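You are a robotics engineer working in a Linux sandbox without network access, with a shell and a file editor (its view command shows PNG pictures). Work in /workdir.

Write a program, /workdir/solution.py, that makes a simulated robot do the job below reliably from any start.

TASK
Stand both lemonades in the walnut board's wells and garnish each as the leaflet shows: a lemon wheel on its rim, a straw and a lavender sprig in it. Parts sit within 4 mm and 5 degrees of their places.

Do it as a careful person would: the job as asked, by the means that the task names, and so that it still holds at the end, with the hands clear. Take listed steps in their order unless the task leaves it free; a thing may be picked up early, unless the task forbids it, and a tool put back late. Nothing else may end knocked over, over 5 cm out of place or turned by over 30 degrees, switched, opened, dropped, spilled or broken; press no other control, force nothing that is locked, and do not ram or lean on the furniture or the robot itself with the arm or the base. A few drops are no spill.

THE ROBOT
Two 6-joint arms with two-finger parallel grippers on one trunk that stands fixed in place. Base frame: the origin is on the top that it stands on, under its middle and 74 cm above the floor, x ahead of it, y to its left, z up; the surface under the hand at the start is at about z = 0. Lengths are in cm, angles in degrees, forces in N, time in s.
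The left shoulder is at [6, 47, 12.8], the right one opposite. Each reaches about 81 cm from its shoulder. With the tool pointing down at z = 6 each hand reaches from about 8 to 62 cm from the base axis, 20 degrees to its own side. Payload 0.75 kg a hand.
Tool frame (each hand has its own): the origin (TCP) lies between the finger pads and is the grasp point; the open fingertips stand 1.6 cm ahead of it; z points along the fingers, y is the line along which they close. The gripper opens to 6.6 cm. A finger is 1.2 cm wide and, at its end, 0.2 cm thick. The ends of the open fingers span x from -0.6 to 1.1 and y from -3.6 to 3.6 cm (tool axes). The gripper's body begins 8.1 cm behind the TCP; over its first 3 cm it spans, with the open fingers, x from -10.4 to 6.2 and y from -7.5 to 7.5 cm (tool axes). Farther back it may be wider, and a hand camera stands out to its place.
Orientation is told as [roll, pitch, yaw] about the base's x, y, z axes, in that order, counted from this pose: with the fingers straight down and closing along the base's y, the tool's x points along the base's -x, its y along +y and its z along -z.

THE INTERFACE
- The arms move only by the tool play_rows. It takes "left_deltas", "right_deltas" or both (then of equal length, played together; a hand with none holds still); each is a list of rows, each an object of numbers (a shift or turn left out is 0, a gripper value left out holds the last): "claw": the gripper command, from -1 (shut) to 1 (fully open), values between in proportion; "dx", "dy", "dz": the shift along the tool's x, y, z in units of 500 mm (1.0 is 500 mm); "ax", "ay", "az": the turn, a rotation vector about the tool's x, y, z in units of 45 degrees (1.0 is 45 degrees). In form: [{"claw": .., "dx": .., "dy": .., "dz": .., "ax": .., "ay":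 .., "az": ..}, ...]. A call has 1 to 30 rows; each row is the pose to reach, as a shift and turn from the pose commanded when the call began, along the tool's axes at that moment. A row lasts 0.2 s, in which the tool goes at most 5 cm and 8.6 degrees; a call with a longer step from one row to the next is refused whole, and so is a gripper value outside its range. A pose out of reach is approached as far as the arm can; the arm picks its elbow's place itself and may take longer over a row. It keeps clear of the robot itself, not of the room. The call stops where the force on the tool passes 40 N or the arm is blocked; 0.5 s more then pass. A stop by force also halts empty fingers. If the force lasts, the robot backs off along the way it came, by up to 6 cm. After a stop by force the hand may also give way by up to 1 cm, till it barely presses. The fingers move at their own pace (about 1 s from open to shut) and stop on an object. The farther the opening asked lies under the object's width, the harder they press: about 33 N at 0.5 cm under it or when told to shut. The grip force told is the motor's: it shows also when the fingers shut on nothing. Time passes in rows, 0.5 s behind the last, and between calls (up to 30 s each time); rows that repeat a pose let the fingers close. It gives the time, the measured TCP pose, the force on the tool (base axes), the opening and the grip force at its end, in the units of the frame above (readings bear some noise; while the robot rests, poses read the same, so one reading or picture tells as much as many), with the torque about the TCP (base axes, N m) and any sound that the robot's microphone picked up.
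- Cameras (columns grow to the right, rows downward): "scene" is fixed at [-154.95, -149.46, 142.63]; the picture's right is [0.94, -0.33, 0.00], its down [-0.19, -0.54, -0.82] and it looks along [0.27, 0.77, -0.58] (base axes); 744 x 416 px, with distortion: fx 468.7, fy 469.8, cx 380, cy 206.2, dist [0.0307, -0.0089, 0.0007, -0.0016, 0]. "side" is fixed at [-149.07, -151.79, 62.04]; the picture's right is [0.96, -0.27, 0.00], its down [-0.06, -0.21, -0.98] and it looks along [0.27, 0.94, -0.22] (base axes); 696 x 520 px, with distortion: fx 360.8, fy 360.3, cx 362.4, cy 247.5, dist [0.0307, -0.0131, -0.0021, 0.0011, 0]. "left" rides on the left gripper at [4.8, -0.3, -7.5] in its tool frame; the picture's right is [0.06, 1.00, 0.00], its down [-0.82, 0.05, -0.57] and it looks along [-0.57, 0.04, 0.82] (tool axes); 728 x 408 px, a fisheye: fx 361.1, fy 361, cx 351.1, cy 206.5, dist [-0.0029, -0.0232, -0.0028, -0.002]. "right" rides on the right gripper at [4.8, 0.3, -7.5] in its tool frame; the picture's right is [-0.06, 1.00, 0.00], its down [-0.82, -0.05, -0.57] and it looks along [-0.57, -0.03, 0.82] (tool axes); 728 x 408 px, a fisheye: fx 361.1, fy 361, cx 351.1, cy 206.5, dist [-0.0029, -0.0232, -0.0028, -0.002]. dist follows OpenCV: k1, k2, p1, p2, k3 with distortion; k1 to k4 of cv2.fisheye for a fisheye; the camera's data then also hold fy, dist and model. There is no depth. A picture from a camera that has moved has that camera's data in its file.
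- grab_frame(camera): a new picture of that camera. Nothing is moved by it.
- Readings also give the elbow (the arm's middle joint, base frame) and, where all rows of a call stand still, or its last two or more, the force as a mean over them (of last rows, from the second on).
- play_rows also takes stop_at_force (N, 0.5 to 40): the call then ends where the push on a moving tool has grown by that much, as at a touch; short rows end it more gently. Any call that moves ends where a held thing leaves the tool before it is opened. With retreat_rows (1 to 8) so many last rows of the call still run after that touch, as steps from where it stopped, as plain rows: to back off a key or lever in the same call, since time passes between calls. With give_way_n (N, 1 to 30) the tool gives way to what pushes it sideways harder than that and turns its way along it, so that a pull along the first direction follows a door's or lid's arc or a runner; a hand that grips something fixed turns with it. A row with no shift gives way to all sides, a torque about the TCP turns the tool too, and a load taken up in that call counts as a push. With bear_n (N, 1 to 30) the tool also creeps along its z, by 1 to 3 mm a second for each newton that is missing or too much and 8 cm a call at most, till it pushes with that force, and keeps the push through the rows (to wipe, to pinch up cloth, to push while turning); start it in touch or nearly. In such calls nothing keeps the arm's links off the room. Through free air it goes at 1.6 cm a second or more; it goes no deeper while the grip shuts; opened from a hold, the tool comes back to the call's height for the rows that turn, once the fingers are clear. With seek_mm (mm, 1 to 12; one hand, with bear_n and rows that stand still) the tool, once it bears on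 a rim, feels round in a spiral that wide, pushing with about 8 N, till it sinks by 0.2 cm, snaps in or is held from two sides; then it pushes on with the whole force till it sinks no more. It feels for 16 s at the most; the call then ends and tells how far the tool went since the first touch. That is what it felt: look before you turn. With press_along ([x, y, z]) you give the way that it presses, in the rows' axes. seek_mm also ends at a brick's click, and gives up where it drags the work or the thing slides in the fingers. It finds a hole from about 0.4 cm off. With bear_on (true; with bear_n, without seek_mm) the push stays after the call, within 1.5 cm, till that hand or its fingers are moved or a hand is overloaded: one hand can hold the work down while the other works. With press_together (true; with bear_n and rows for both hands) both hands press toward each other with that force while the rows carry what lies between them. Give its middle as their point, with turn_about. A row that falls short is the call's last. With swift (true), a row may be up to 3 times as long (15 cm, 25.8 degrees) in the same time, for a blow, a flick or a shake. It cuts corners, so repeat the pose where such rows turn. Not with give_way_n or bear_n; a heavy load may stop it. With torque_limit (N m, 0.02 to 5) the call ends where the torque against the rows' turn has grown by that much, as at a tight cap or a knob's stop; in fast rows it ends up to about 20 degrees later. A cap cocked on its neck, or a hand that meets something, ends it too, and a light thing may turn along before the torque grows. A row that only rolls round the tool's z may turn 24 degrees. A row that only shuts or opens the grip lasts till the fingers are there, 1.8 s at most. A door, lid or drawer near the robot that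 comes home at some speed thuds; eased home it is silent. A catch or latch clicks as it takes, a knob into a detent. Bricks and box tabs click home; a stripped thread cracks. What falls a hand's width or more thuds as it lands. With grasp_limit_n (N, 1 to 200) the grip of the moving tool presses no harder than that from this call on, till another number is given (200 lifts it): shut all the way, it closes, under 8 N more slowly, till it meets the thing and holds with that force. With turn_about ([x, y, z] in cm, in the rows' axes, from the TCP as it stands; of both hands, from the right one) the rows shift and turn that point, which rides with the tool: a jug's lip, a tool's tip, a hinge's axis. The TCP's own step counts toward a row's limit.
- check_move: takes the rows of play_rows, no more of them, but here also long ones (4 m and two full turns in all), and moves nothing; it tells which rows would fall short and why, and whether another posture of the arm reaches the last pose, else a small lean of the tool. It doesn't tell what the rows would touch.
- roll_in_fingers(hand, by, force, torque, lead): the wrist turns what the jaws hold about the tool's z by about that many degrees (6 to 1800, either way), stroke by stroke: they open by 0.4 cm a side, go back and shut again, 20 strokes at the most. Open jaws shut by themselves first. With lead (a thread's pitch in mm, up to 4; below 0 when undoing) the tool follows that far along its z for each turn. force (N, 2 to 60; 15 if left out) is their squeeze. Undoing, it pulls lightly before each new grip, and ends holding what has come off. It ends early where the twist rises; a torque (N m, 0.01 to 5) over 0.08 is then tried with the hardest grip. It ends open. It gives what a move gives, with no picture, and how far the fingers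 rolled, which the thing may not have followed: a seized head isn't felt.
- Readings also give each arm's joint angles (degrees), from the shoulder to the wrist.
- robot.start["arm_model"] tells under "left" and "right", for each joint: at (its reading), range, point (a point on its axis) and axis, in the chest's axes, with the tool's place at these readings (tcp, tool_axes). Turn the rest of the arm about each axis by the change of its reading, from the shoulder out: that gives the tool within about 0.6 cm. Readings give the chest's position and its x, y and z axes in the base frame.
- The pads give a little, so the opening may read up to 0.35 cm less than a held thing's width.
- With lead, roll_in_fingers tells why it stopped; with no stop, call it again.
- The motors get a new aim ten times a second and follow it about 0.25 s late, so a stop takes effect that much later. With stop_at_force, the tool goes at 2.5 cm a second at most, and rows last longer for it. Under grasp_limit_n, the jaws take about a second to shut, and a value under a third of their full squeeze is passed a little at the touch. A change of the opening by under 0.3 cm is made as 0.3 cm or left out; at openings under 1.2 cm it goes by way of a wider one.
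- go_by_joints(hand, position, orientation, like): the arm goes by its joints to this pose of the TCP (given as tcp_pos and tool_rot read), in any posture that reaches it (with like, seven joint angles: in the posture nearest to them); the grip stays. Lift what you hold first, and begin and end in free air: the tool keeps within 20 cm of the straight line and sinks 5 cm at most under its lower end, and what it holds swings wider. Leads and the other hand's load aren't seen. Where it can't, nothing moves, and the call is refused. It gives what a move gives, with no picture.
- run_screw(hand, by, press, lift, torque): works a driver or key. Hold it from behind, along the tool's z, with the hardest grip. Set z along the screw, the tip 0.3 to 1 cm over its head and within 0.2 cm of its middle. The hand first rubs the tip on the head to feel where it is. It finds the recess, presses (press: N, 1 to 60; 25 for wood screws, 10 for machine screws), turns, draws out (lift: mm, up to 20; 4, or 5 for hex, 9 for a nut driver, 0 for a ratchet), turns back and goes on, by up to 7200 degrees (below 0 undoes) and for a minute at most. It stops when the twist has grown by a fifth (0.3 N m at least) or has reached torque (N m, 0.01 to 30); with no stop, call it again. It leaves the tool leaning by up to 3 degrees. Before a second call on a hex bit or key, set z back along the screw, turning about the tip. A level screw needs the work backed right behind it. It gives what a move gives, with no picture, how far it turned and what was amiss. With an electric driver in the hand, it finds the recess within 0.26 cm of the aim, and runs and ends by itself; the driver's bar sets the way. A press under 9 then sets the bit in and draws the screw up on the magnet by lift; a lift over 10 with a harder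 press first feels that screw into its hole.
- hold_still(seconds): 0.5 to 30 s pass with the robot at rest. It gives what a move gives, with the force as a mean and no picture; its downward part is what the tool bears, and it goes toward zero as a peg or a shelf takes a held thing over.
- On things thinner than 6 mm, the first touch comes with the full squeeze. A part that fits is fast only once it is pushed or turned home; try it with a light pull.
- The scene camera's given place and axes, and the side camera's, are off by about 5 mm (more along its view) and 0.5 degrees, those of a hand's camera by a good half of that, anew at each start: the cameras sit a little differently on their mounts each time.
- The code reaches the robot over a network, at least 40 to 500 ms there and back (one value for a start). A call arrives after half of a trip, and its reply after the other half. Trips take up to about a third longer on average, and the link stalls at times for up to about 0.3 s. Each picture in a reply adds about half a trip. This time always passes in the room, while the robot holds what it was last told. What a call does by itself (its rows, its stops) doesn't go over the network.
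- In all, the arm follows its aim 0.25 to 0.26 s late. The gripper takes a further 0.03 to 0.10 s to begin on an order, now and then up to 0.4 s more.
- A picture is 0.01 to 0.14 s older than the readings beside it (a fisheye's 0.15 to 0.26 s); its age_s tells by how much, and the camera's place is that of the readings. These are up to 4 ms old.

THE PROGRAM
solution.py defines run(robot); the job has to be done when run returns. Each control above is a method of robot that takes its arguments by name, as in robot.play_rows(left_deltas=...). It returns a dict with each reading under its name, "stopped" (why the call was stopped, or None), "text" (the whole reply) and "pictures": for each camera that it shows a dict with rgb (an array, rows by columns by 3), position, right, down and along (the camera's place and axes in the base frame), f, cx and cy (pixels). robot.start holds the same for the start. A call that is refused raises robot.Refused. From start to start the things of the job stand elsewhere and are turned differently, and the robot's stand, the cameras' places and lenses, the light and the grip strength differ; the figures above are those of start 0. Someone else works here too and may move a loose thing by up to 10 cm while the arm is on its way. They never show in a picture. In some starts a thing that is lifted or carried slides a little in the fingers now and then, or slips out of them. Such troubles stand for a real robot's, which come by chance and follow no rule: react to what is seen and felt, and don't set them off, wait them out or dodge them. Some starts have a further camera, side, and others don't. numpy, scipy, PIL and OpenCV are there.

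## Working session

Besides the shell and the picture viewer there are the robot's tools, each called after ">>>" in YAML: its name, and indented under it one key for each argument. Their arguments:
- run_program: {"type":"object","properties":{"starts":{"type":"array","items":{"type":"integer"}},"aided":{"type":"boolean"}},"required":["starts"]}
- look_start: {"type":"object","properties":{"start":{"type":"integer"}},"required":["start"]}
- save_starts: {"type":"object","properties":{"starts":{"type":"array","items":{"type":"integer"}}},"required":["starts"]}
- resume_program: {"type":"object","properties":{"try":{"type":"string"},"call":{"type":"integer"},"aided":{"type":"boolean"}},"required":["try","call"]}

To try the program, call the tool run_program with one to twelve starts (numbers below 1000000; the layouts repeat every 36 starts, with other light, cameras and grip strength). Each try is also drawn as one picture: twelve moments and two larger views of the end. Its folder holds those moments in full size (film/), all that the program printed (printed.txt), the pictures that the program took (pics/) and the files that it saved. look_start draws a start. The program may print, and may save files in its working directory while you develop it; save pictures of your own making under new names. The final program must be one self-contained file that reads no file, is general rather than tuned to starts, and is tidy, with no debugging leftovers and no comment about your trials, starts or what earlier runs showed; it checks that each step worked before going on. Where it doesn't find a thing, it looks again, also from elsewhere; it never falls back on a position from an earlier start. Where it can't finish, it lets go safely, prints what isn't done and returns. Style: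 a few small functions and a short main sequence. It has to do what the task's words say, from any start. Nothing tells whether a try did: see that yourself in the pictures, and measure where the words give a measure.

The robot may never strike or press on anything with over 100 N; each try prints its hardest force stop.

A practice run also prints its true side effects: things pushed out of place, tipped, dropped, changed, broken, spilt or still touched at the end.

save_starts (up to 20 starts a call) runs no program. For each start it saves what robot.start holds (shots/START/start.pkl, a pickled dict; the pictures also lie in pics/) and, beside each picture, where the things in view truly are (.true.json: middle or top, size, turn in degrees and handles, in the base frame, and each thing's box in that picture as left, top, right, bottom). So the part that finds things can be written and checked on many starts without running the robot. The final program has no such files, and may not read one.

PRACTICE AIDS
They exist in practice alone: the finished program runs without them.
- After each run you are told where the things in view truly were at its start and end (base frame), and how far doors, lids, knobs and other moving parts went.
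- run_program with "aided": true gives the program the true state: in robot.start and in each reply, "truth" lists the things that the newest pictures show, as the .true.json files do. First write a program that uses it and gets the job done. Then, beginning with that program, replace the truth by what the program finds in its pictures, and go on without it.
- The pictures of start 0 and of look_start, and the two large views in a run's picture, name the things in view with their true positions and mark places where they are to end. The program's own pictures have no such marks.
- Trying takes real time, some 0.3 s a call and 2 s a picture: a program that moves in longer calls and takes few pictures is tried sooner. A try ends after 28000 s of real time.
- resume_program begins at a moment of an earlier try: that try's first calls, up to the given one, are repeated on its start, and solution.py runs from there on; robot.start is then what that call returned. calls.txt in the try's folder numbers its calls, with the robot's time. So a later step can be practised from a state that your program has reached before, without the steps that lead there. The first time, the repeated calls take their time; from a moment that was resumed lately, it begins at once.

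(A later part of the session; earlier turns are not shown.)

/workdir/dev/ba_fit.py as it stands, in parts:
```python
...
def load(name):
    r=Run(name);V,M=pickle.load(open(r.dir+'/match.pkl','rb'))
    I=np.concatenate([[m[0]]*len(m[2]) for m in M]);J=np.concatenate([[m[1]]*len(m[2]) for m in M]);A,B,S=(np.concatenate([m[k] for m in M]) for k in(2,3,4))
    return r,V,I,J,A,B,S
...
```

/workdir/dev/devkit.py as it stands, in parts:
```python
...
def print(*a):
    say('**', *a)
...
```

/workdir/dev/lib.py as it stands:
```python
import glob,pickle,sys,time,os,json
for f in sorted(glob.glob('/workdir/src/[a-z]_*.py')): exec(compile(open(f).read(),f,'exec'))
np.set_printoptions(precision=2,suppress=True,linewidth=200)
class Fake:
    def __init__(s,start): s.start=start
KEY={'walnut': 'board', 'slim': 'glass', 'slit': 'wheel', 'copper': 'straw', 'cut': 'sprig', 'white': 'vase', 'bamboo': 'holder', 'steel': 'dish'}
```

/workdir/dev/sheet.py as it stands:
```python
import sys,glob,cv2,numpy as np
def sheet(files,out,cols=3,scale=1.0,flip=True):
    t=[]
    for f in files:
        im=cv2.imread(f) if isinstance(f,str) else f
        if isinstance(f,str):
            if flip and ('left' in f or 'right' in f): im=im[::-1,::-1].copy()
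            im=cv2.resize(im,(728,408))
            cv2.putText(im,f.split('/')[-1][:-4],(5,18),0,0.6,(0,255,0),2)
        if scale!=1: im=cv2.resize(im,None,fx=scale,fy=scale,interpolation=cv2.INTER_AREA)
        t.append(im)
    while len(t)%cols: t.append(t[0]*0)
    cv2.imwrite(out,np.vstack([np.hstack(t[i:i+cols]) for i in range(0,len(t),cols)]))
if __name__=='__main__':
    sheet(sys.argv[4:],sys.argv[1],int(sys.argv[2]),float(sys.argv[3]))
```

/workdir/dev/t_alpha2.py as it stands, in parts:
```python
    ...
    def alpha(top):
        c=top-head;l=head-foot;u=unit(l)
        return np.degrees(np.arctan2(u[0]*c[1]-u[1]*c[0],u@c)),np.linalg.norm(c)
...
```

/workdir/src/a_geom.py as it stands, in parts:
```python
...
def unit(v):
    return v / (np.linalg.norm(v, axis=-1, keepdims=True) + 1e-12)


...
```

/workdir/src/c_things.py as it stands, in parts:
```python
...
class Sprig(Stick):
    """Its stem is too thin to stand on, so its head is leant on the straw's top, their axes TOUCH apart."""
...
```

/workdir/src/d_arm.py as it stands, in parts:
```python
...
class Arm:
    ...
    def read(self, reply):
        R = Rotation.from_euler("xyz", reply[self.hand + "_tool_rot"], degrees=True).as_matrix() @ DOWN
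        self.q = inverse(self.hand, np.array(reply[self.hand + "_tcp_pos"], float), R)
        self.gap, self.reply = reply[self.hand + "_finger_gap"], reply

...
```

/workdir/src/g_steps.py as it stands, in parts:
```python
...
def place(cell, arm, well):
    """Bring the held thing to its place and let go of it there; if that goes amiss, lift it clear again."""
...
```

```bash
cd /workdir; cat dev/devkit.py; cat dev/lab5.py; cat dev/mkrel.py; cat dev/judge.py
```

```text
# ======== development only
import pickle, time, traceback, io, builtins
np.set_printoptions(precision=2, suppress=True, linewidth=200)
OUT, REC, PICS, CTX, LIMIT = [], [], [], {'t': 0}, 2300
KEY = {'walnut': 'Board', 'slim': 'Glass', 'slit': 'Wheel', 'copper': 'Straw', 'cut': 'Sprig', 'white': 'vase', 'bamboo': 'holder', 'steel': 'dish'}
MID = dict(Board=.85, Glass=7.5, Wheel=0, Straw=10, Sprig=11.5)
def say(*a):
    s = io.StringIO(); builtins.print(*a, file=s); OUT.append('%4d %5.0f p%-3d ' % (CTX.get('n', 0), CTX.get('t', 0), len(PICS)) + s.getvalue().rstrip())
    open('out.txt', 'a').write(OUT[-1] + '\n')
def print(*a):
    say('**', *a)
class Spy:
    def __init__(s, robot): s.robot, s.start, s.Refused = robot, robot.start, robot.Refused
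    def __getattr__(s, name):
        def call(**kw):
            r = getattr(s.robot, name)(**kw); CTX['n'] = CTX.get('n', 0) + 1
            if 'time_s' in r: CTX['t'] = r['time_s']
            if CTX['t'] > LIMIT: raise RuntimeError('time cap')
            if name == 'grab_frame':
                pic = r['pictures'][kw['camera']]; pic['k'], pic['hand'] = len(PICS), kw['camera']
                PICS.append(dict({k: v for k, v in pic.items() if k != 'rgb'}, truth=r.get('truth'), call=CTX['n']))
                for t in r.get('truth') or []:
                    if 'board' in t['name']: CTX['board'] = t
            odd = {k: v for k, v in r.items() if v and ('reach' in k or 'sound' in k or 'short' in k or k == 'stopped' or 'heard' in k or 'micro' in k)}
            if odd and (name != 'check_move' or 'meet the' in r['text']): say('!!', name, str(list(odd.values()))[-130:] if name != 'check_move' else '')
            return r
        return call
def gauge():
    b, t = CTX['cell'].board, CTX.get('board')
    if b is None or t is None: return None
    a = wrap(bearing(b.R[:, 0]) - t['yaw'], 0, 180); R = about(Z, a)
    return a, R, np.r_[b.p[:2], 0] - R @ np.r_[t['centre'][:2], 0]
def vs_truth(thing, views, g=None):
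    name = type(thing).__name__; m = thing.place(MID[name] * Z); g = g or gauge()
    tilt = angle_between(thing.R[:, 2], Z)
    T = [t for v in sorted(views, key=lambda v: -v.picture.get('k', -1))[:3] for t in (PICS[v.picture['k']]['truth'] or []) if KEY.get(t['name'].split()[0]) == name]
    s = f'{name} at {m} tilt {tilt:.2f}' + (' yaw %.1f' % wrap(bearing(thing.R[:, 0]), 90, 180) if name == 'Wheel' else '')
    if not T or not g: return s
    t = min(T, key=lambda t: np.linalg.norm(g[1] @ t['centre'] + g[2] - m).round(0))
    return s + f" | err {m - g[1] @ t['centre'] - g[2]} true tilt {t['tilt']}" + (' yawerr %.1f' % wrap(bearing(thing.R[:, 0]) - t['yaw'] - g[0], 0, 180) if name == 'Wheel' else '')
def _vd(v): return dict(k=v.picture.get('k'), tool=v.tool, p=v.p, R=v.R, gap=v.gap)
def _td(t): return type(t).__name__, t.p, t.R
_measure = measure
def measure(views, things, spreads, *a):
    fit = _measure(views, things, spreads, *a); CTX['fit'] = fit
    if CTX.get('tag'):
        CTX['last'] = dict(tag=CTX['tag'], call=CTX.get('n'), views=[_vd(v) for v in views], things=[_td(t) for t in things], spreads=spreads, reaches=a, gauge=gauge(), out=[_td(t) for t in fit.things])
    return fit
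def _spied(name, f, before=None, after=None):
    def g(*a, **k):
        old = CTX.get('tag'); CTX['tag'] = name
        if before: before(*a, **k)
        r = None
        try:
            r = f(*a, **k); return r
        finally:
            if after: after(r, *a, **k)
            CTX['tag'] = old
    return g
def _report(name):
    def after(r, *a, **k):
        fit = CTX['fit']; REC.append(CTX['last']); n = len(fit.views)
        sd = np.sqrt(np.diag(fit.covariance))[6 * n:6 * n + 6]
        say(f'  {name} #{len(REC) - 1}', vs_truth(fit.things[0], fit.views), '| q', ' '.join('/'.join('%d:%d' % x for x in zip(h, s)) for h, s in zip(fit.hits.T, fit.shown.T)), 'sd %.2f %.2f' % (sd[:3].max(), sd[3:5].max()))
    return after
def _state(a): return f"{a.hand} {a.pose} F {a.reply[a.hand + '_ft_force']} gap {a.gap}"
def _stock(r, cell, *a, **k):
    for t in cell.stock:
        say('  stock', vs_truth(t, [SimpleNamespace(picture=p) for p in PICS if any(KEY.get(x['name'].split()[0]) == type(t).__name__ for x in p['truth'] or [])][-3:]))
    CTX['ready'] = dict(call=CTX.get('n'), board=_td(cell.board), stock=[_td(t) for t in cell.stock], cal={h: (a.calibration, a.mount, a.given_mount) for h, a in cell.arms.items()})
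sight = _spied('sight', sight, after=_report('sight'))
compare = _spied('compare', compare, after=_report('compare'))
get_ready = _spied('ready', get_ready, after=_stock)
advance = _spied("advance", advance, before=lambda cell, kind, well: (snap(cell), say("ADVANCE", kind.__name__, well, {k.__name__[:3] + str(w): int(v) for (k, w), v in cell.verdicts.items() if not v})))
for _n in ('pick', 'place', 'put_back', 'inspect', 'search', 'find_board', 'survey', 'recover'):
    globals()[_n] = _spied(_n, globals()[_n], before=lambda *a, _n=_n, **k: say(' ' + _n.upper()))
def _plumb(r, views, stick, board):
    fit = CTX['fit']; REC.append(dict(CTX['last'], raw=[_vd(v) for v in views], own=[_vd(v.companion) for v in views], stick=_td(stick), board=_td(board))); sd = np.sqrt(np.diag(fit.covariance))[-4:-1]
    say(f'  plumb #{len(REC) - 1}', vs_truth(r, views) if r else '', 'coarse', np.degrees(stick.R[:2, 2]), 'fine', np.degrees(fit.things[0].R[:2, 2]), 'sd', sd, 'q', '/'.join('%d:%d' % x for x in zip(fit.hits[:, 0], fit.shown[:, 0])))
plumb = _spied('plumb', plumb, after=_plumb)
slide = _spied('slide', slide, after=lambda r, held, a, b: (r is None or abs(r) > .02) and say('  slide', r, 'pics', a.picture['k'], b.picture['k']))
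in_place = _spied('in_place', in_place, after=lambda r, cell, t, w: say('  in_place', type(t).__name__, w, 'YES' if r else 'NO', (t.place(t.marks().mean(0)) - cell.seat(type(t), w).place(t.marks().mean(0))) @ cell.board.R))
def _truth_of(t, k):
    T = [x for x in PICS[k]['truth'] or [] if KEY.get(x['name'].split()[0]) == type(t).__name__]; g = gauge()
    if not T or not g: return ''
    m = t.place(MID[type(t).__name__] * Z); x = min(T, key=lambda x: np.linalg.norm(g[1] @ x['centre'] + g[2] - m))
    return f"believed-true {m - g[1] @ x['centre'] - g[2]} true z {x['centre'][2]} tilt {x['tilt']}"
def _release(cell, arm):
    t = arm.held.carried(*arm.tool); REC.append(dict(tag='release', views=[], thing=_td(t), k=len(PICS) - 1, q=arm.q, tool=arm.tool, hand=arm.hand))
    say('  RELEASE', type(t).__name__, arm.hand, 'lean', np.degrees(t.R[:2, 2]), _truth_of(t, -1))
let_go = _spied('let_go', let_go, before=_release)
_grip = Arm.grip
def _spy_grip(s, gap, *a, **k):
    _grip(s, gap, *a, **k); say('  grip', gap, _state(s))
Arm.grip = _spy_grip
_settle = Arm.settle
def _spy_settle(s, goal, *a, **k):
    n = CTX['n']; r = _settle(s, goal, *a, **k); p, R = s.tool
    say('   settle', CTX['n'] - n, 'ok' if r else 'NO', p - goal[:3], turned_by(R @ axes_of(goal).T), 'F', s.reply[s.hand + '_ft_force']); return r
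Arm.settle = _spy_settle
_Cell_init = Cell.__init__
def _spy_init(s, robot): _Cell_init(s, robot); CTX['cell'] = s
Cell.__init__ = _spy_init
_run = run
if "lab" in globals(): _run = lambda robot: lab(restore(robot))
def run(robot):
    t0 = time.time(); c0 = time.process_time()
    try: _run(Spy(robot))
    except Exception: say(traceback.format_exc()); builtins.print('CRASH', OUT[-1][-400:])
    say('real %.0f s cpu %.0f' % (time.time() - t0, time.process_time() - c0))
    pickle.dump(dict(rec=REC, pics=PICS, ready=CTX.get('ready')), open('rec.pkl', 'wb'))
def _snap(cell):
    L = lambda t: (type(t).__name__, t.p.tolist(), t.R.tolist())
    return dict(board=L(cell.board), stock=[L(t) for t in cell.stock], stands=[s.tolist() for s in cell.stands], placed={(k.__name__, w): L(t) for (k, w), t in cell.placed.items()},
                arms={h: (a.calibration.tolist(), [m.tolist() for m in a.mount], [m.tolist() for m in a.given_mount], a.slack.tolist(), a.held and L(a.held), a.origin and [o.tolist() for o in a.origin]) for h, a in cell.arms.items()},
                verdicts={(k.__name__, w): bool(v) for (k, w), v in cell.verdicts.items()}, setbacks={(k.__name__, w): v for (k, w), v in cell.setbacks.items()}, tboard=CTX.get('board'))
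def snap(cell): open('snaps.txt', 'a').write(repr((CTX.get('n', 0), _snap(cell))) + '\n')
def restore(robot):
    T = lambda d: globals()[d[0]](np.array(d[1]), np.array(d[2]))
    CTX['n'], s = SNAP if 'SNAP' in globals() else SNAPS[min(SNAPS, key=lambda t: abs(t - robot.start['time_s']))]
    robot.start = dict(robot.start, pictures={h: robot.grab_frame(camera=h)['pictures'][h] for h in SIDE})
    cell = Cell(robot); cell.board = T(s['board']); cell.stock = [T(t) for t in s['stock']]; cell.stands = [np.array(x) for x in s['stands']]
    cell.placed = {(globals()[k], w): T(t) for (k, w), t in s['placed'].items()}; CTX['board'] = s['tboard']
    cell.verdicts = {(globals()[k], w): v for (k, w), v in s['verdicts'].items()}; cell.setbacks.update({(globals()[k], w): v for (k, w), v in s['setbacks'].items()})
    for h, a in cell.arms.items():
        c, m, g, sl, held, o = s['arms'][h]; a.origin = o and tuple(map(np.array, o)); a.calibration, a.mount, a.given_mount, a.slack, a.held = np.array(c), tuple(map(np.array, m)), tuple(map(np.array, g)), np.array(sl), held and T(held)
    CTX['ready'] = dict(call=CTX['n'], board=_td(cell.board), stock=[], cal={h: (a.calibration, a.mount, a.given_mount) for h, a in cell.arms.items()})
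    return cell
def true_one(name, near):
    g = gauge(); T = [t for t in PICS[-1]['truth'] if KEY.get(t['name'].split()[0]) == name]
    t = min(T, key=lambda t: np.linalg.norm(g[1] @ t['centre'] + g[2] - near)); return dict(t, at=g[1] @ t['centre'] + g[2])
def scan(arm, pivot, probes=13):
    """The held stick's true direction in tool axes, from where the true tilt's rounding flips."""
    thing = arm.held.carried(*arm.tool); name = type(thing).__name__; foot = thing.place(pivot * Z); R0 = swing(thing.R[:, 2], Z) @ thing.R
    G = grid((-1.5, -1.5), (1.5, 1.5), .02).reshape(-1, 2); post = np.exp(-dot(G, G) / 2); D = turn(np.c_[-G[:, 1], G[:, 0], 0 * G[:, 0]]) @ Z
    Rt = R0 @ arm.held.R.T; D = D @ Rt
    for _ in range(probes):
        mean = post @ G / post.sum(); C = (G - mean).T * post @ (G - mean) / post.sum(); u = np.linalg.eigh(C)[1][:, 1] * RANDOM.choice([-1, 1])
        lean = -mean + .5 * u; R = turn(np.r_[-lean[1], lean[0], 0]) @ R0
        arm.settle(hand_pose(arm, arm.held, foot + (thing.GRIP - pivot) * R[:, 2], R), .2, .12, 3, .3); arm.look()
        t = true_one(name, thing.place(11 * Z))['tilt']; tilt = angle_between(D @ arm.tool[1].T, Z)
        post = post * (.002 + 1 / (1 + np.exp(np.clip((np.abs(tilt - t) - .5) / .015, -50, 50))))
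    mean = post @ G / post.sum(); say('SCAN: true lean when taken for upright', mean, 'sd', np.sqrt(post @ (G - mean) ** 2 / post.sum()))
    d = unit(post @ D); REC.append(dict(tag='scan', d=d, k=len(PICS), views=[])); return d


def truths(arm, near):
    arm.look(); return true_one('Sprig', near), true_one('Straw', near)


def lab(cell):
    t0 = time.time(); rnd = np.random.default_rng(int(t0))
    arm = next(a for a in cell.arms.values() if a.held); thing = arm.held.carried(*arm.tool); near = thing.place(11.5 * Z)
    well = int(np.argmin([np.linalg.norm(cell.placed[Glass, w].p[:2] - near[:2]) for w in (0, 1)]))
    s, w = truths(arm, near); R0 = thing.R; off = near - s['at']; off[2] = 0; dz = near[2] - s['at'][2]
    u = unit(thing.R[:, 2] * [1, 1, 0]); v = np.cross(Z, u); straw = (w['at'] + off) * [1, 1, 0]
    for trial in range(60):
        if time.time() - t0 > 600: break
        D, side, drop = DD, rnd.uniform(-SS, SS), DROP_
        foot = straw - D * u + side * v + (2 + dz) * Z; axis = unit(20 * Z + (D - 1.0) * u)
        def pose_at(stage):
            return hand_pose(arm, arm.held, foot + 21.6 * axis + cell.offset(well, stage), swing(R0[:, 2], axis) @ R0)
        low = Sprig.STAGES[-1]; goal = pose_at(drop * Z)
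        arm.settle(pose_at(low), .15, tries=2, step=.6)
        arm.settle(goal, np.array([0.09, 0.09, 0.14]), .3, 6, 0.7, run_up(arm, pose_at(low), goal, cell.obstacles(arm)))
        a, w = truths(arm, near); thing = arm.held.carried(*arm.tool); held, arm.held = arm.held, None
        top = w['at'] - a['at'] - 8.2 * thing.R[:, 2]
        for gap in GAPS_: arm.grip(gap)
        b, w2 = truths(arm, near); mv = b['at'] - a['at']
        builtins.print('%2d z %.1f t%d ahead %.2f left %5.2f (%5.2f) -> t%d moved %.1f %.1f straw t%d dyaw %d' % (trial, a['centre'][2], a['tilt'], top @ u, top @ v, -side, b['tilt'], mv @ u, mv @ v, w2['tilt'], b['yaw'] - a['yaw']))
        if b['tilt'] > 5 or w2['tilt'] > 1: break
        arm.grip(0, 3); b, w = truths(arm, near); straw = (w['at'] + off) * [1, 1, 0]
        foot = thing.place(0 * Z) + (a['at'] + off - thing.place(11.5 * Z)) * .5; foot[2] = b['at'][2] - 11.5
        axis = unit(b['at'] + off - foot); p, R = arm.tool
        held = Sprig(foot + 21.6 * axis + dz * Z, swing(thing.R[:, 2], axis) @ thing.R).seen_from(p, R); mid = held.place(11.5 * Z); head = held.p * [1, 0, 1]
        axis = unit(head - mid); arm.held = Sprig(mid + 10.1 * axis, swing(held.R[:, 2], axis) @ held.R)
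DD, SS, DROP_, GAPS_ = 1.7, .05, .2, (1.32, 1.7, 2.1, 3)
# usage: mkrel.py lab.py try:call ...   (call = the call just before a release, or an ADVANCE call)
exec(open('/workdir/dev/rec.py').read())
import subprocess
src=''.join(open(f).read() for f in sorted(glob.glob('/workdir/src/[a-z]_*.py')))+open('/workdir/dev/'+sys.argv[1]).read()+open('/workdir/dev/devkit.py').read()
S={}
for spec in sys.argv[2:]:
    name,call=spec.split(':');call=int(call);R=Run(name)
    n,s=max((eval(l) for l in open(R.dir+'/snaps.txt') if int(l[1:l.index(',')])<=call),key=lambda x:x[0])
    if n<call:
        r=[r for r in R.rec if r['tag']=='release' and R.pics[r['k']]['call']==call][0];h=thing(r['thing']).seen_from(*r['tool'])
        a=list(s['arms'][r['hand']]);a[4]=(type(h).__name__,h.p.tolist(),h.R.tolist());s['arms'][r['hand']]=a
    t=[float(l.split()[1]) for l in open(R.dir+'/calls.txt') if l.split()[0]==str(call)][0]
    S[t]=(call,s)
open('/workdir/solution.py','w').write(src+'SNAPS = %r\n'%S)
subprocess.run(['python3','-m','py_compile','/workdir/solution.py'])
exec(open('/workdir/dev/rec.py').read())
def last_truth(R):
    """newest sighting of each thing on the board"""
    b=[t for p in R.pics for t in p['truth'] or [] if 'board' in t['name']][-1];B=about(Z,wrap(b['yaw'],90,180));out={}
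    for p in R.pics:
        seen={}
        for t in p['truth'] or []:
            k=KEY.get(t['name'].split()[0]);v=(np.array(t['centre'])-np.r_[b['centre'][:2],0])@B
            if k in('Glass','Wheel','Straw','Sprig') and abs(v[0])<12 and abs(v[1])<5 and v[2]<dict(Glass=9.5,Wheel=16.5,Straw=12.5,Sprig=14)[k]:
                s=np.sign(v[0]);out[k,int(s<0)]=(np.array([v[0]*s-6,-v[1],v[2]]),t['tilt'],wrap(t['yaw']-b['yaw'],0,180))
    return out
GOAL=dict(Glass=(0,0,8.3),Wheel=(2.8,0,15.4),Straw=(-.6,.7,12),Sprig=(-.6,-.7,13.5))
if __name__=='__main__':
  for name in sys.argv[1:]:
    for d in sorted(glob.glob(f'/workdir/runs/{name}')):
        if not os.path.exists(d+'/rec.pkl'): continue
        R=Run(d.split('/')[-1]);T=last_truth(R);print(d.split('/')[-1])
        for k in GOAL:
            print('  ',k,*['%s d %.2f t%d%s |'%(np.round(T[k,w][0]-GOAL[k],1),np.linalg.norm(T[k,w][0]-GOAL[k]),T[k,w][1],' y%d'%T[k,w][2] if k=='Wheel' else '') if (k,w) in T else '- |' for w in (0,1)])
```

```bash
cd /workdir; cat dev/t_alpha.py; cat dev/t_alpha2.py; cat dev/rec.py; ls runs | tail -30; ls; ls runs/030_start29
```

```text
exec(open('/workdir/dev/rec.py').read())
out=[]
for d in sorted(glob.glob(f'/workdir/runs/{sys.argv[1]}')):
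    if not os.path.exists(d+'/rec.pkl'): continue
    R=Run(d.split('/')[-1])
    for i,r in enumerate(R.rec):
        if r['tag']!='release' or r['thing'][0]!='Sprig': continue
        t=thing(r['thing']);m=t.place(11.5*Z)
        def trs(k,kind,far=5): return sorted([x for x in (R.pics[k]['truth'] if k<len(R.pics) else None) or [] if KEY.get(x['name'].split()[0])==kind and np.linalg.norm((np.array(x['centre'])-m))<far],key=lambda x:np.linalg.norm(np.array(x['centre'])-m))
        a=trs(r['k'],'Sprig');w=trs(r['k'],'Straw');z=[x for k in range(r['k']+1,r['k']+5) for x in trs(k,'Sprig')]
        if not a or not z or not w or w[0]['tilt']>1: continue
        pl=[x for x in R.rec[:i] if x['tag']=='plumb'][-1];g=pl['gauge']
        views=[R.view(v) for v in pl['raw']];owns=[R.view(v) for v in pl['own']];stick=thing(pl['stick']);board=thing(pl['board']);own=owns[0]
        S={tuple(x['centre']):x for v in pl['raw'] for x in trs(v['k'],'Straw',16) if x['tilt']==0}
        S=sorted({round(c[1]/3):c for c in S}.values(),key=lambda c:np.linalg.norm(c-m));S=[c for j,c in enumerate(S) if j==0 or np.linalg.norm(np.array(c)-S[0])>3][:2]
        straws=[Straw(g[1]@c+g[2]+8.3*Z,np.eye(3)) for c in S]
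        held=stick.seen_from(*own.tool);n=len(views)
        views=[v.moved(np.r_[0,0,0,turned_by(own.tool[1]@o.tool[1].T)]*0) for v,o in zip(views,owns)]
        fit=measure(views,[stick.bare(),board]+straws,[spread(.35,.6)]*n+[spread(.2,1),FIXED]+[spread((.2,.2,.1),0)]*len(straws),(.6,.4,.25,.12))
        vs=fit.views
        fit=measure(vs,fit.things[:1]+fit.things[2:],[spread(.1,.3)]*n+[spread(.1,1)]+[spread(.1,0)]*len(straws),(.3,.15,.08,.05))
        new=Sprig(fit.things[0].p,fit.things[0].R);old=thing(pl['out'][0]);sd=np.sqrt(np.diag(fit.covariance))[6*n+3:6*n+5]
        ta=[x for x in R.pics[pl['raw'][0]['k']]['truth'] if 'sprig' in x['name'] and np.linalg.norm(g[1]@x['centre']+g[2]-old.place(11.5*Z))<2]
        rel=new.seen_from(*own.tool).carried(*r['tool']);straw=fit.things[1]
        v=R.view(dict(pl['own'][0],k=r['k'],tool=r['tool'],p=r['tool'][0]+r['tool'][1]@own.tool[1].T@(own.p-own.tool[0]),R=r['tool'][1]@own.tool[1].T@own.R))
        f2=measure([v],[straw],[FIXED,spread(.3,0)],(.5,.25,.1,.05))
        out.append(dict(n=d.split('start')[-1],i=i,hand=r['hand'],old=_t if 0 else (old.p,old.R),new=(new.p,new.R),sd=sd,tp=ta[0]['tilt'] if ta else -1,rel0=(t.p,t.R),rel=(rel.p,rel.R),straw=straw.p,straw2=f2.things[0].p,hits2=f2.hits.sum(),tool=r['tool'],eye=v.p,own=own.tool,a=a[0],w=w[0],z=z[0],ns=len(straws),drift=[turned_by(own.tool[1]@o.tool[1].T) for o in owns]))
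        print(out[-1]['n'],np.degrees(old.R[:2,2]),np.degrees(new.R[:2,2]),'%.2f %.2f'%(angle_between(old.R[:,2],Z),angle_between(new.R[:,2],Z)),out[-1]['tp'],sd,len(straws),flush=True)
pickle.dump(out,open('/tmp/alpha.pkl','wb'))
exec(open('/workdir/dev/rec.py').read())
rows=[]
for o in pickle.load(open('/tmp/alpha.pkl','rb')):
    t=Sprig(*o['rel']);foot=t.place(0*Z)[:2];head=t.place(19.8*Z)[:2]
    def alpha(top):
        c=top-head;l=head-foot;u=unit(l)
        return np.degrees(np.arctan2(u[0]*c[1]-u[1]*c[0],u@c)),np.linalg.norm(c)
    s1=o['straw'][:2];ray=unit((o['straw']-o['eye'])[:2]);nrm=np.array([-ray[1],ray[0]]);ds=nrm@(o['straw2'][:2]-s1);s2=s1+ds*nrm
    u=unit(np.r_[head-foot,0]);mv=np.array(o['z']['centre'])-o['a']['centre'];side=np.cross(u,mv)[2]
    a1,r1=alpha(s1);a2,r2=alpha(s2)
    rows.append((a2,'%2s %s lean %.1f t%d z %.1f | a %5.1f r %.2f | own ds %5.2f (%2d) a %5.1f r %.2f | hdg %4.0f -> t%-2d side %4.1f %s'%(o['n'],o['hand'][0],angle_between(t.R[:,2],Z),o['a']['tilt'],o['a']['centre'][2],a1,r1,ds,o['hits2'],a2,r2,wrap(pose_of(o['hand'],*o['tool'])[3]-bearing(u)),o['z']['tilt'],side,'OK' if o['z']['tilt']<4 else '')))
for _,s in sorted(rows): print(s)
exec(open('/workdir/dev/lib.py').read())
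exec(open('/workdir/dev/sheet.py').read().split("if __name__")[0])
import re
KEY={k:v.capitalize() if v in('board','glass','wheel','straw','sprig') else v for k,v in KEY.items()}
MID=dict(Board=.85,Glass=7.5,Wheel=0,Straw=10,Sprig=11.5)
def thing(d): return globals()[d[0]](d[1],d[2])
class Run:
    def __init__(s,name):
        s.dir=glob.glob(f'/workdir/runs/{name}')[0];d=pickle.load(open(s.dir+'/rec.pkl','rb'));s.rec,s.pics,s.ready,s.d=d['rec'],d['pics'],d['ready'],d
        s.files=sorted((f for f in glob.glob(s.dir+'/pics/*.png') if not f.split('/')[-1].startswith('000_')),key=lambda f:int(f.split('/')[-1].split('_')[0]))[-len(s.pics):]
    def picture(s,k): return dict(s.pics[k],rgb=cv2.imread(s.files[k])[...,::-1].copy())
    def view(s,d):
        p,R=d['tool'];v=View(s.picture(d['k']),d['tool'],(R.T@(d['p']-p),R.T@d['R']),d['gap']);v.k=d['k'];return v
    def case(s,i):
        r=s.rec[i];return [s.view(d) for d in r['views']],[thing(t) for t in r['things']],r['spreads']
    def truth(s,i,name,near):
        r=s.rec[i];g=r['gauge'];T=[t for d in sorted(r['views'],key=lambda d:-d['k'])[:3] for t in s.pics[d['k']]['truth'] or [] if KEY.get(t['name'].split()[0])==name]
        if not T: return None
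        t=min(T,key=lambda t:np.linalg.norm(g[1]@t['centre']+g[2]-near).round(0));return np.r_[g[1]@t['centre']+g[2],t['yaw']+g[0],t['tilt']]
def draw(view,curves,zoom=3,box=None,size=None,flip=True,gain=1.0,text=''):
    """curves: list of (points, colour)"""
    px=[view.pixels(np.asarray(c[0]).reshape(-1,3)) for c in curves]
    if box is None:
        allp=np.vstack(px); c=(allp.min(0)+allp.max(0))/2
        if size is None: size=(200,140)
        box=(c-np.array(size)/2).round().astype(int).tolist()+list(size)
    x,y,w,h=box
    M=np.array([[zoom,0,-x*zoom],[0,zoom,-y*zoom]],float)
    im=cv2.warpAffine(np.clip(view.picture['rgb'][...,::-1]*gain,0,255).astype(np.uint8),M,(int(w*zoom),int(h*zoom)),flags=cv2.INTER_CUBIC)
    for p,c in zip(px,curves):
        for u in (p-[x,y])*zoom:
            if np.all(np.abs(u)<1e4): cv2.circle(im,tuple((u*16).astype(int).tolist()),16,c[1],-1,cv2.LINE_AA,4)
    if flip: im=im[::-1,::-1].copy()
    if text: cv2.putText(im,text,(4,16),0,0.5,(0,255,0),1,cv2.LINE_AA)
    return im
def overlay(view,things,zoom=3,size=(200,200),reach=.1,text='',gain=1.2,box=None):
    cur=[]
    for t in things:
        pts,sl,g,c=find_edges(view,t,reach);ok=np.abs(g)<1.2
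        cur+=[(pts[ok],(0,255,0)),(pts[~ok],(0,0,255))]
    if not sum(len(c[0]) for c in cur): cur=[(things[0].p[None],(255,0,0))]
    return draw(view,cur,zoom,size=size,text=text,gain=gain,box=box)
def strip(view,t,lo=-1,hi=24,half=1.6,res=36,gain=1.3):
    """The picture rectified onto the plane through a stick's axis."""
    side=unit(np.cross(t.R[:,2],view.p-t.p));z=np.arange(hi,lo,-1/res);u=np.arange(-half,half,1/res)
    P=t.place(np.outer(z,Z))[:,None]+u[:,None]*side;px=view.pixels(P).astype(np.float32)
    im=cv2.remap(np.clip(view.picture['rgb'][...,::-1]*gain,0,255).astype(np.uint8),px[...,0],px[...,1],cv2.INTER_CUBIC)
    im[::12,len(u)//2]=(0,0,255);return im
028_start16
028_start17
028_start18
028_start20
028_start21
028_start4
028_start5
029_start1
030_start1
030_start15
030_start22
030_start23
030_start25
030_start26
030_start27
030_start29
030_start30
030_start31
030_start32
030_start33
031_start29
032_start29
033_start29
034_start29
035_start29
036_start29
037_start29
038_start29
039_start29
040_start29
__pycache__
dev
old
pics
runs
shots
solution.py
src
start0
calls.txt
film
film.png
out.txt
pics
printed.txt
rec.pkl
snaps.txt
solution.py
```

```bash
cd /workdir; grep -E "ADVANCE|real|RELEASE" runs/030_start29/out.txt | cut -c1-150; python3 dev/t_alpha2.py; cat dev/story.py
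```

```text
 117   219 p24  ADVANCE Glass 1 {}
 139   253 p29  ADVANCE Glass 1 {}
 187   309 p41    RELEASE Glass left lean [-0.1   0.08] believed-true [0.04 0.07 0.07] true z 8.3 tilt 0
 189   314 p41  ADVANCE Glass 1 {}
 204   333 p45  ADVANCE Glass 0 {}
 228   365 p50  ADVANCE Glass 0 {}
 280   430 p62    RELEASE Glass left lean [ 0.2  -0.03] believed-true [-0.16  0.04  0.07] true z 8.3 tilt 0
 282   435 p62  ADVANCE Glass 0 {}
 296   452 p66  ADVANCE Wheel 0 {}
 320   494 p71  ADVANCE Wheel 0 {}
 376   572 p83    RELEASE Wheel right lean [-0.58 -0.13] believed-true [-0.21 -0.05  0.08] true z 15.4 tilt 0
 378   578 p83  ADVANCE Wheel 0 {}
 393   603 p87  ADVANCE Wheel 1 {}
 418   650 p92  ADVANCE Wheel 1 {}
 468   716 p104   RELEASE Wheel right lean [ 0.53 -0.44] believed-true [-0.01  0.05  0.06] true z 15.4 tilt 2
 470   721 p104 ADVANCE Wheel 1 {}
 484   737 p108 ADVANCE Straw 0 {}
 509   780 p113 ADVANCE Straw 0 {}
 565   864 p127   RELEASE Straw right lean [-0.11 -0.07] believed-true [-0.09 -0.06  0.16] true z 12.3 tilt 0
 567   869 p127 ADVANCE Straw 0 {}
 581   890 p131 ADVANCE Straw 1 {}
 605   934 p136 ADVANCE Straw 1 {}
 661  1036 p150   RELEASE Straw right lean [0.13 0.13] believed-true [-0.    0.02  0.22] true z 12.2 tilt 0
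 663  1041 p150 ADVANCE Straw 1 {}
 677  1062 p154 ADVANCE Sprig 1 {}
 702  1102 p159 ADVANCE Sprig 1 {}
 757  1197 p173   RELEASE Sprig left lean [ 1.37 -0.03] believed-true [-0.14  0.12  0.18] true z 13.6 tilt 2
 759  1202 p173 ADVANCE Straw 1 {}
 785  1238 p180 ADVANCE Sprig 1 {'Spr1': 0}
 812  1287 p185 ADVANCE Straw 1 {}
 832  1312 p192 ADVANCE Sprig 1 {}
 890  1400 p206   RELEASE Sprig right lean [1.16 0.3 ] believed-true [-0.13 -0.14 -0.02] true z 13.8 tilt 2
 892  1405 p206 ADVANCE Straw 1 {}
 906  1423 p210 ADVANCE Sprig 0 {}
 932  1469 p215 ADVANCE Sprig 0 {}
 985  1557 p229   RELEASE Sprig left lean [1.53 0.08] believed-true [-0.06  0.03  0.07] true z 13.7 tilt 2
 987  1562 p229 ADVANCE Straw 0 {}
1002  1591 p233 ADVANCE Wheel 0 {}
1017  1616 p237 ADVANCE Wheel 1 {}
1037  1662 p241 real 1685 s cpu 147
26 r lean 1.2 t1 z 14.1 | a -24.4 r 1.24 | own ds -0.01 (39) a -24.9 r 1.25 | hdg   17 -> t13 side -2.3 
22 l lean 1.9 t2 z 13.8 | a -13.4 r 1.03 | own ds -0.23 (32) a -24.8 r 0.89 | hdg  -59 -> t2  side  0.0 OK
31 l lean 1.2 t1 z 13.9 | a -16.2 r 0.86 | own ds -0.17 (35) a -24.7 r 0.74 | hdg  -73 -> t2  side -0.0 OK
29 r lean 2.0 t2 z 13.8 | a -23.7 r 0.82 | own ds -0.02 (33) a -24.5 r 0.84 | hdg   34 -> t1  side -0.1 OK
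27 l lean 1.5 t1 z 13.7 | a -22.1 r 1.43 | own ds  0.12 (21) a -23.5 r 1.55 | hdg -138 -> t13 side  0.2 
15 l lean 1.7 t2 z 13.8 | a -11.0 r 1.11 | own ds -0.21 (33) a -19.0 r 0.96 | hdg  -65 -> t2  side  0.0 OK
26 r lean 0.6 t1 z 14.0 | a -14.1 r 1.31 | own ds -0.04 (55) a -15.3 r 1.34 | hdg   42 -> t2  side -0.0 OK
27 r lean 1.7 t2 z 13.8 | a -12.4 r 1.09 | own ds -0.02 (27) a -13.3 r 1.11 | hdg   36 -> t2  side  0.0 OK
33 r lean 2.3 t3 z 13.8 | a -15.5 r 1.01 | own ds  0.08 (36) a -12.9 r 0.95 | hdg   46 -> t2  side  0.0 OK
31 l lean 1.3 t1 z 14.0 | a  -6.6 r 0.90 | own ds -0.11 (26) a -12.3 r 0.82 | hdg  -58 -> t12 side  2.2 
31 l lean 2.2 t2 z 13.8 | a   2.0 r 0.73 | own ds -0.19 (18) a -11.6 r 0.64 | hdg  -38 -> t2  side -0.0 OK
23 l lean 1.4 t2 z 13.9 | a -18.0 r 1.31 | own ds  0.24 (25) a -10.0 r 1.46 | hdg  -52 -> t3  side -0.1 OK
 1 l lean 1.3 t1 z 14.0 | a  -9.5 r 0.85 | own ds  0.00 (21) a  -9.3 r 0.85 | hdg  -64 -> t1  side -0.1 OK
 1 l lean 1.3 t1 z 13.8 | a  -4.7 r 1.12 | own ds -0.11 (21) a  -9.3 r 1.06 | hdg  -49 -> t2  side -0.0 OK
15 l lean 1.8 t2 z 13.8 | a  -6.1 r 1.18 | own ds  0.07 (31) a  -8.3 r 1.24 | hdg -140 -> t15 side -2.6 
29 l lean 1.8 t2 z 13.7 | a   4.1 r 0.91 | own ds -0.28 (43) a  -7.4 r 0.69 | hdg  -61 -> t2  side -0.0 OK
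30 l lean 1.8 t1 z 13.9 | a  -9.4 r 1.34 | own ds -0.12 (23) a  -7.2 r 1.22 | hdg -130 -> t2  side -0.0 OK
22 l lean 1.2 t1 z 13.7 | a  -1.3 r 1.13 | own ds -0.16 (54) a  -6.9 r 1.00 | hdg  -61 -> t2  side  0.0 OK
22 l lean 1.1 t1 z 13.8 | a  -1.8 r 1.11 | own ds -0.17 (48) a  -5.8 r 0.95 | hdg  -76 -> t14 side  2.2 
30 l lean 1.9 t2 z 13.8 | a   0.6 r 1.19 | own ds -0.14 (27) a  -4.5 r 1.09 | hdg  -53 -> t14 side  2.2 
33 l lean 1.6 t1 z 13.9 | a   3.2 r 1.14 | own ds -0.21 (31) a  -4.3 r 0.98 | hdg  -56 -> t11 side  0.9 
30 l lean 2.2 t2 z 13.7 | a  -2.0 r 1.03 | own ds -0.03 (23) a  -3.2 r 1.00 | hdg  -59 -> t2  side -0.2 OK
26 r lean 0.9 t1 z 13.9 | a  -1.4 r 1.19 | own ds -0.01 (36) a  -1.8 r 1.20 | hdg   47 -> t13 side -2.4 
23 l lean 2.1 t2 z 13.9 | a  -7.4 r 1.20 | own ds  0.17 (29) a  -1.3 r 1.31 | hdg  -43 -> t2  side -0.1 OK
15 r lean 1.4 t1 z 13.8 | a   1.0 r 1.13 | own ds -0.06 (36) a  -1.2 r 1.17 | hdg   44 -> t2  side -0.0 OK
32 l lean 1.9 t2 z 13.6 | a  -0.3 r 1.37 | own ds  0.02 (38) a   0.2 r 1.38 | hdg  -42 -> t17 side  0.9 
32 r lean 2.1 t2 z 13.8 | a  -0.2 r 0.98 | own ds -0.25 (31) a   1.8 r 1.22 | hdg  103 -> t15 side  1.6 
32 l lean 1.6 t1 z 13.8 | a   3.5 r 1.23 | own ds -0.03 (27) a   2.5 r 1.21 | hdg  -44 -> t14 side  1.2 
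25 l lean 1.7 t2 z 13.7 | a   0.9 r 1.09 | own ds  0.13 (36) a   3.4 r 1.21 | hdg  -67 -> t16 side -1.1 
15 r lean 1.8 t1 z 14.0 | a   7.5 r 0.96 | own ds -0.05 (30) a   5.1 r 1.00 | hdg   49 -> t14 side -2.3 
33 l lean 1.3 t1 z 14.0 | a  17.2 r 1.23 | own ds -0.30 (26) a   6.4 r 1.02 | hdg  -40 -> t13 side -0.4 
26 l lean 1.7 t1 z 13.9 | a   7.7 r 1.43 | own ds -0.01 (25) a   7.8 r 1.42 | hdg -110 -> t15 side -0.9 
25 l lean 1.8 t2 z 13.9 | a   3.9 r 1.03 | own ds  0.20 (31) a  10.5 r 1.19 | hdg  -44 -> t4  side -0.4 
30 l lean 2.3 t3 z 13.8 | a  11.6 r 1.21 | own ds -0.05 (41) a  10.5 r 1.18 | hdg  -53 -> t13 side -0.7 
32 l lean 1.9 t1 z 14.0 | a  15.7 r 1.13 | own ds -0.08 (18) a  12.7 r 1.08 | hdg  -29 -> t15 side  1.5 
25 r lean 1.9 t2 z 13.7 | a   1.1 r 0.98 | own ds  0.33 (38) a  17.9 r 0.77 | hdg   56 -> t5  side -0.5 
32 l lean 1.6 t2 z 13.8 | a  18.4 r 1.29 | own ds  0.02 (30) a  19.1 r 1.31 | hdg  -26 -> t15 side  1.4 
29 l lean 1.8 t2 z 13.6 | a  17.4 r 0.87 | own ds -0.07 (32) a  21.3 r 0.82 | hdg -125 -> t4  side -0.5 
25 r lean 1.6 t2 z 13.9 | a   9.5 r 0.94 | own ds  0.36 (20) a  30.6 r 0.76 | hdg   56 -> t5  side -0.4 
import sys,glob,re
for d in sorted(glob.glob(f'/workdir/runs/{sys.argv[1]}')):
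    out=[]
    for l in open(d+'/out.txt'):
        m=re.match(r' *(\d+) +(\d+) p(\d+) +(.*)',l)
        if not m: continue
        t,s=m[2],m[4]
        if s.startswith('ADVANCE'): cur=s.split()[1][:3]+s.split()[2]
        if s.startswith('RELEASE'): out.append(f'{cur}@{t}')
        elif s.startswith('in_place') and ' NO ' in s: out.append('NO:'+s.split()[1][:3]+s.split()[2])
        elif s.startswith('**') and 'Not done' not in s: out.append('<'+re.sub(r'the |lavender |lemon |has |is |its ','',s[3:])[:34]+'>')
        elif s.startswith('SEARCH'): out.append('SEARCH')
        elif s.startswith('PUT_BACK'): out.append('PUTBACK')
    o=[]
    for x in out:
        if o and o[-1][0]==x: o[-1][1]+=1
        else: o.append([x,1])
    print(d.split('_start')[-1]+':',' '.join(x+(f'x{n}' if n>1 else '') for x,n in o),f'END@{t}')
```

```bash
cd /workdir; cat > dev/t_alpha3.py <<'E'
exec(open('/workdir/dev/rec.py').read())
E=[]
for o in pickle.load(open('/tmp/alpha.pkl','rb')):
    t=Sprig(*o['rel']);t0=Sprig(*o['rel0']);m=t.place(11.5*Z)[:2]
    tr=(np.array(o['w']['centre'])-o['a']['centre'])[:2]
    s1=o['straw'][:2];ray=unit((o['straw']-o['eye'])[:2]);nrm=np.array([-ray[1],ray[0]]);ds=nrm@(o['straw2'][:2]-s1)
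    e=(s1-m)-tr
    E.append(np.r_[e,e@ray,e@nrm,ds,e@nrm+ds,t.place(11.5*Z)[2]-o['a']['centre'][2],t0.place(11.5*Z)[2]-o['a']['centre'][2]])
    print('%2s %s'%(o['n'],o['hand'][0]),E[-1],'y %.0f'%s1[1],np.round(np.abs(o['drift']).max(0),2))
E=np.array(E);print(E.mean(0),E.std(0))
E
python3 dev/t_alpha3.py
```

```text
 1 l [-0.27  0.07 -0.22 -0.16  0.   -0.16  0.09 -0.14] y -12 [0.11 0.03 0.08]
 1 l [-0.09  0.11 -0.13  0.04 -0.11 -0.07  0.02  0.01] y -1 [0.07 0.1  0.05]
15 l [ 0.38  0.42 -0.54  0.17  0.07  0.24  0.1  -0.01] y -9 [0.06 0.03 0.03]
15 r [ 0.17  0.04  0.13 -0.12 -0.05 -0.17  0.1  -0.07] y -10 [0.18 0.1  0.11]
15 r [ 0.12 -0.06  0.03 -0.13 -0.06 -0.19  0.03 -0.  ] y -9 [0.18 0.11 0.05]
15 l [ 0.1   0.17 -0.02  0.2  -0.21 -0.01  0.16  0.04] y 1 [0.02 0.07 0.15]
22 l [-0.01 -0.01  0.01 -0.02 -0.23 -0.25  0.36  0.17] y -6 [0.02 0.05 0.06]
22 l [-0.04  0.11 -0.12 -0.   -0.17 -0.18  0.15  0.04] y 4 [0.13 0.05 0.03]
22 l [-0.01  0.13 -0.12  0.06 -0.16 -0.11  0.19  0.1 ] y 4 [0.01 0.08 0.06]
23 l [ 0.09 -0.06  0.1   0.05  0.17  0.22  0.06  0.09] y -7 [0.09 0.06 0.03]
23 l [-0.09  0.05 -0.09 -0.05  0.24  0.19  0.09  0.01] y 4 [0.16 0.29 0.06]
25 l [ 0.08 -0.19  0.2  -0.04  0.2   0.16 -0.14 -0.06] y -4 [0.12 0.02 0.06]
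25 l [ 0.13 -0.15  0.18  0.08  0.13  0.2   0.08  0.08] y -4 [0.06 0.05 0.06]
25 r [-0.03 -0.19 -0.14 -0.13  0.36  0.22  0.06  0.03] y -4 [0.   0.08 0.09]
25 r [ 0.05 -0.2  -0.1  -0.18  0.33  0.14  0.12  0.09] y -4 [0.1  0.08 0.06]
26 l [ 0.35  0.23 -0.18  0.38 -0.01  0.37  0.22 -0.09] y -5 [0.09 0.02 0.14]
26 r [ 0.11  0.11  0.14 -0.06 -0.01 -0.07  0.07  0.08] y -5 [0.06 0.03 0.1 ]
26 r [ 0.14  0.03  0.1  -0.11 -0.01 -0.12 -0.17 -0.21] y -5 [0.19 0.01 0.04]
26 r [ 0.03  0.02  0.03 -0.02 -0.04 -0.07  0.01 -0.01] y -5 [0.11 0.09 0.02]
27 l [ 0.14 -0.19  0.13  0.2   0.12  0.32  0.11  0.12] y -10 [0.05 0.1  0.12]
27 r [ 0.11 -0.05  0.07 -0.1  -0.02 -0.12  0.1   0.02] y -11 [0.14 0.01 0.03]
29 l [-0.12  0.11 -0.04 -0.16 -0.07 -0.23  0.2   0.18] y -3 [0.03 0.13 0.15]
29 r [-0.02 -0.02 -0.03 -0.   -0.02 -0.02  0.01 -0.02] y -3 [0.29 0.07 0.01]
29 l [-0.23  0.16 -0.27 -0.08 -0.28 -0.36  0.02  0.07] y 8 [0.22 0.05 0.01]
30 l [ 0.35  0.09 -0.15  0.33 -0.12  0.21  0.21  0.02] y -7 [0.05 0.14 0.  ]
30 l [ 0.15  0.06  0.07  0.15 -0.14  0.    0.07 -0.03] y 3 [0.03 0.08 0.03]
30 l [ 0.12  0.25 -0.1   0.26 -0.05  0.21  0.08  0.06] y 3 [0.41 0.18 0.08]
30 l [ 0.13  0.13 -0.01  0.19 -0.03  0.15  0.17  0.07] y 3 [0.04 0.05 0.07]
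31 l [-0.16  0.03 -0.13 -0.1  -0.19 -0.28 -0.11 -0.04] y -15 [0.28 0.08 0.04]
31 l [-0.21  0.13 -0.24 -0.06 -0.11 -0.17 -0.16 -0.1 ] y -4 [0.23 0.02 0.1 ]
31 l [-0.27  0.15 -0.28 -0.14 -0.17 -0.31  0.06  0.03] y -4 [0.03 0.02 0.03]
32 l [ 0.13  0.18 -0.08  0.21 -0.08  0.13  0.3  -0.01] y 5 [0.09 0.38 0.03]
32 l [ 0.09  0.08 -0.03  0.12  0.02  0.14  0.18  0.14] y 5 [0.12 0.06 0.1 ]
32 l [ 0.01  0.05 -0.04  0.04  0.02  0.05  0.26  0.16] y 5 [0.03 0.08 0.11]
32 l [ 0.23  0.08  0.01  0.24 -0.03  0.21  0.17  0.08] y 5 [0.06 0.2  0.09]
32 r [-0.01 -0.08 -0.08 -0.   -0.25 -0.26  0.04  0.07] y 5 [0.11 0.11 0.01]
33 l [ 0.18  0.06  0.07  0.18 -0.21 -0.04  0.12 -0.08] y -3 [0.21 0.06 0.05]
33 r [-0.   -0.14 -0.09 -0.1   0.08 -0.03 -0.07 -0.07] y -3 [0.14 0.05 0.03]
33 l [ 0.21  0.1   0.08  0.22 -0.3  -0.08  0.08 -0.07] y 8 [0.26 0.02 0.12]
[ 0.05  0.05 -0.05  0.03 -0.04 -0.    0.09  0.02] [0.16 0.13 0.14 0.15 0.15 0.19 0.12 0.09]
```

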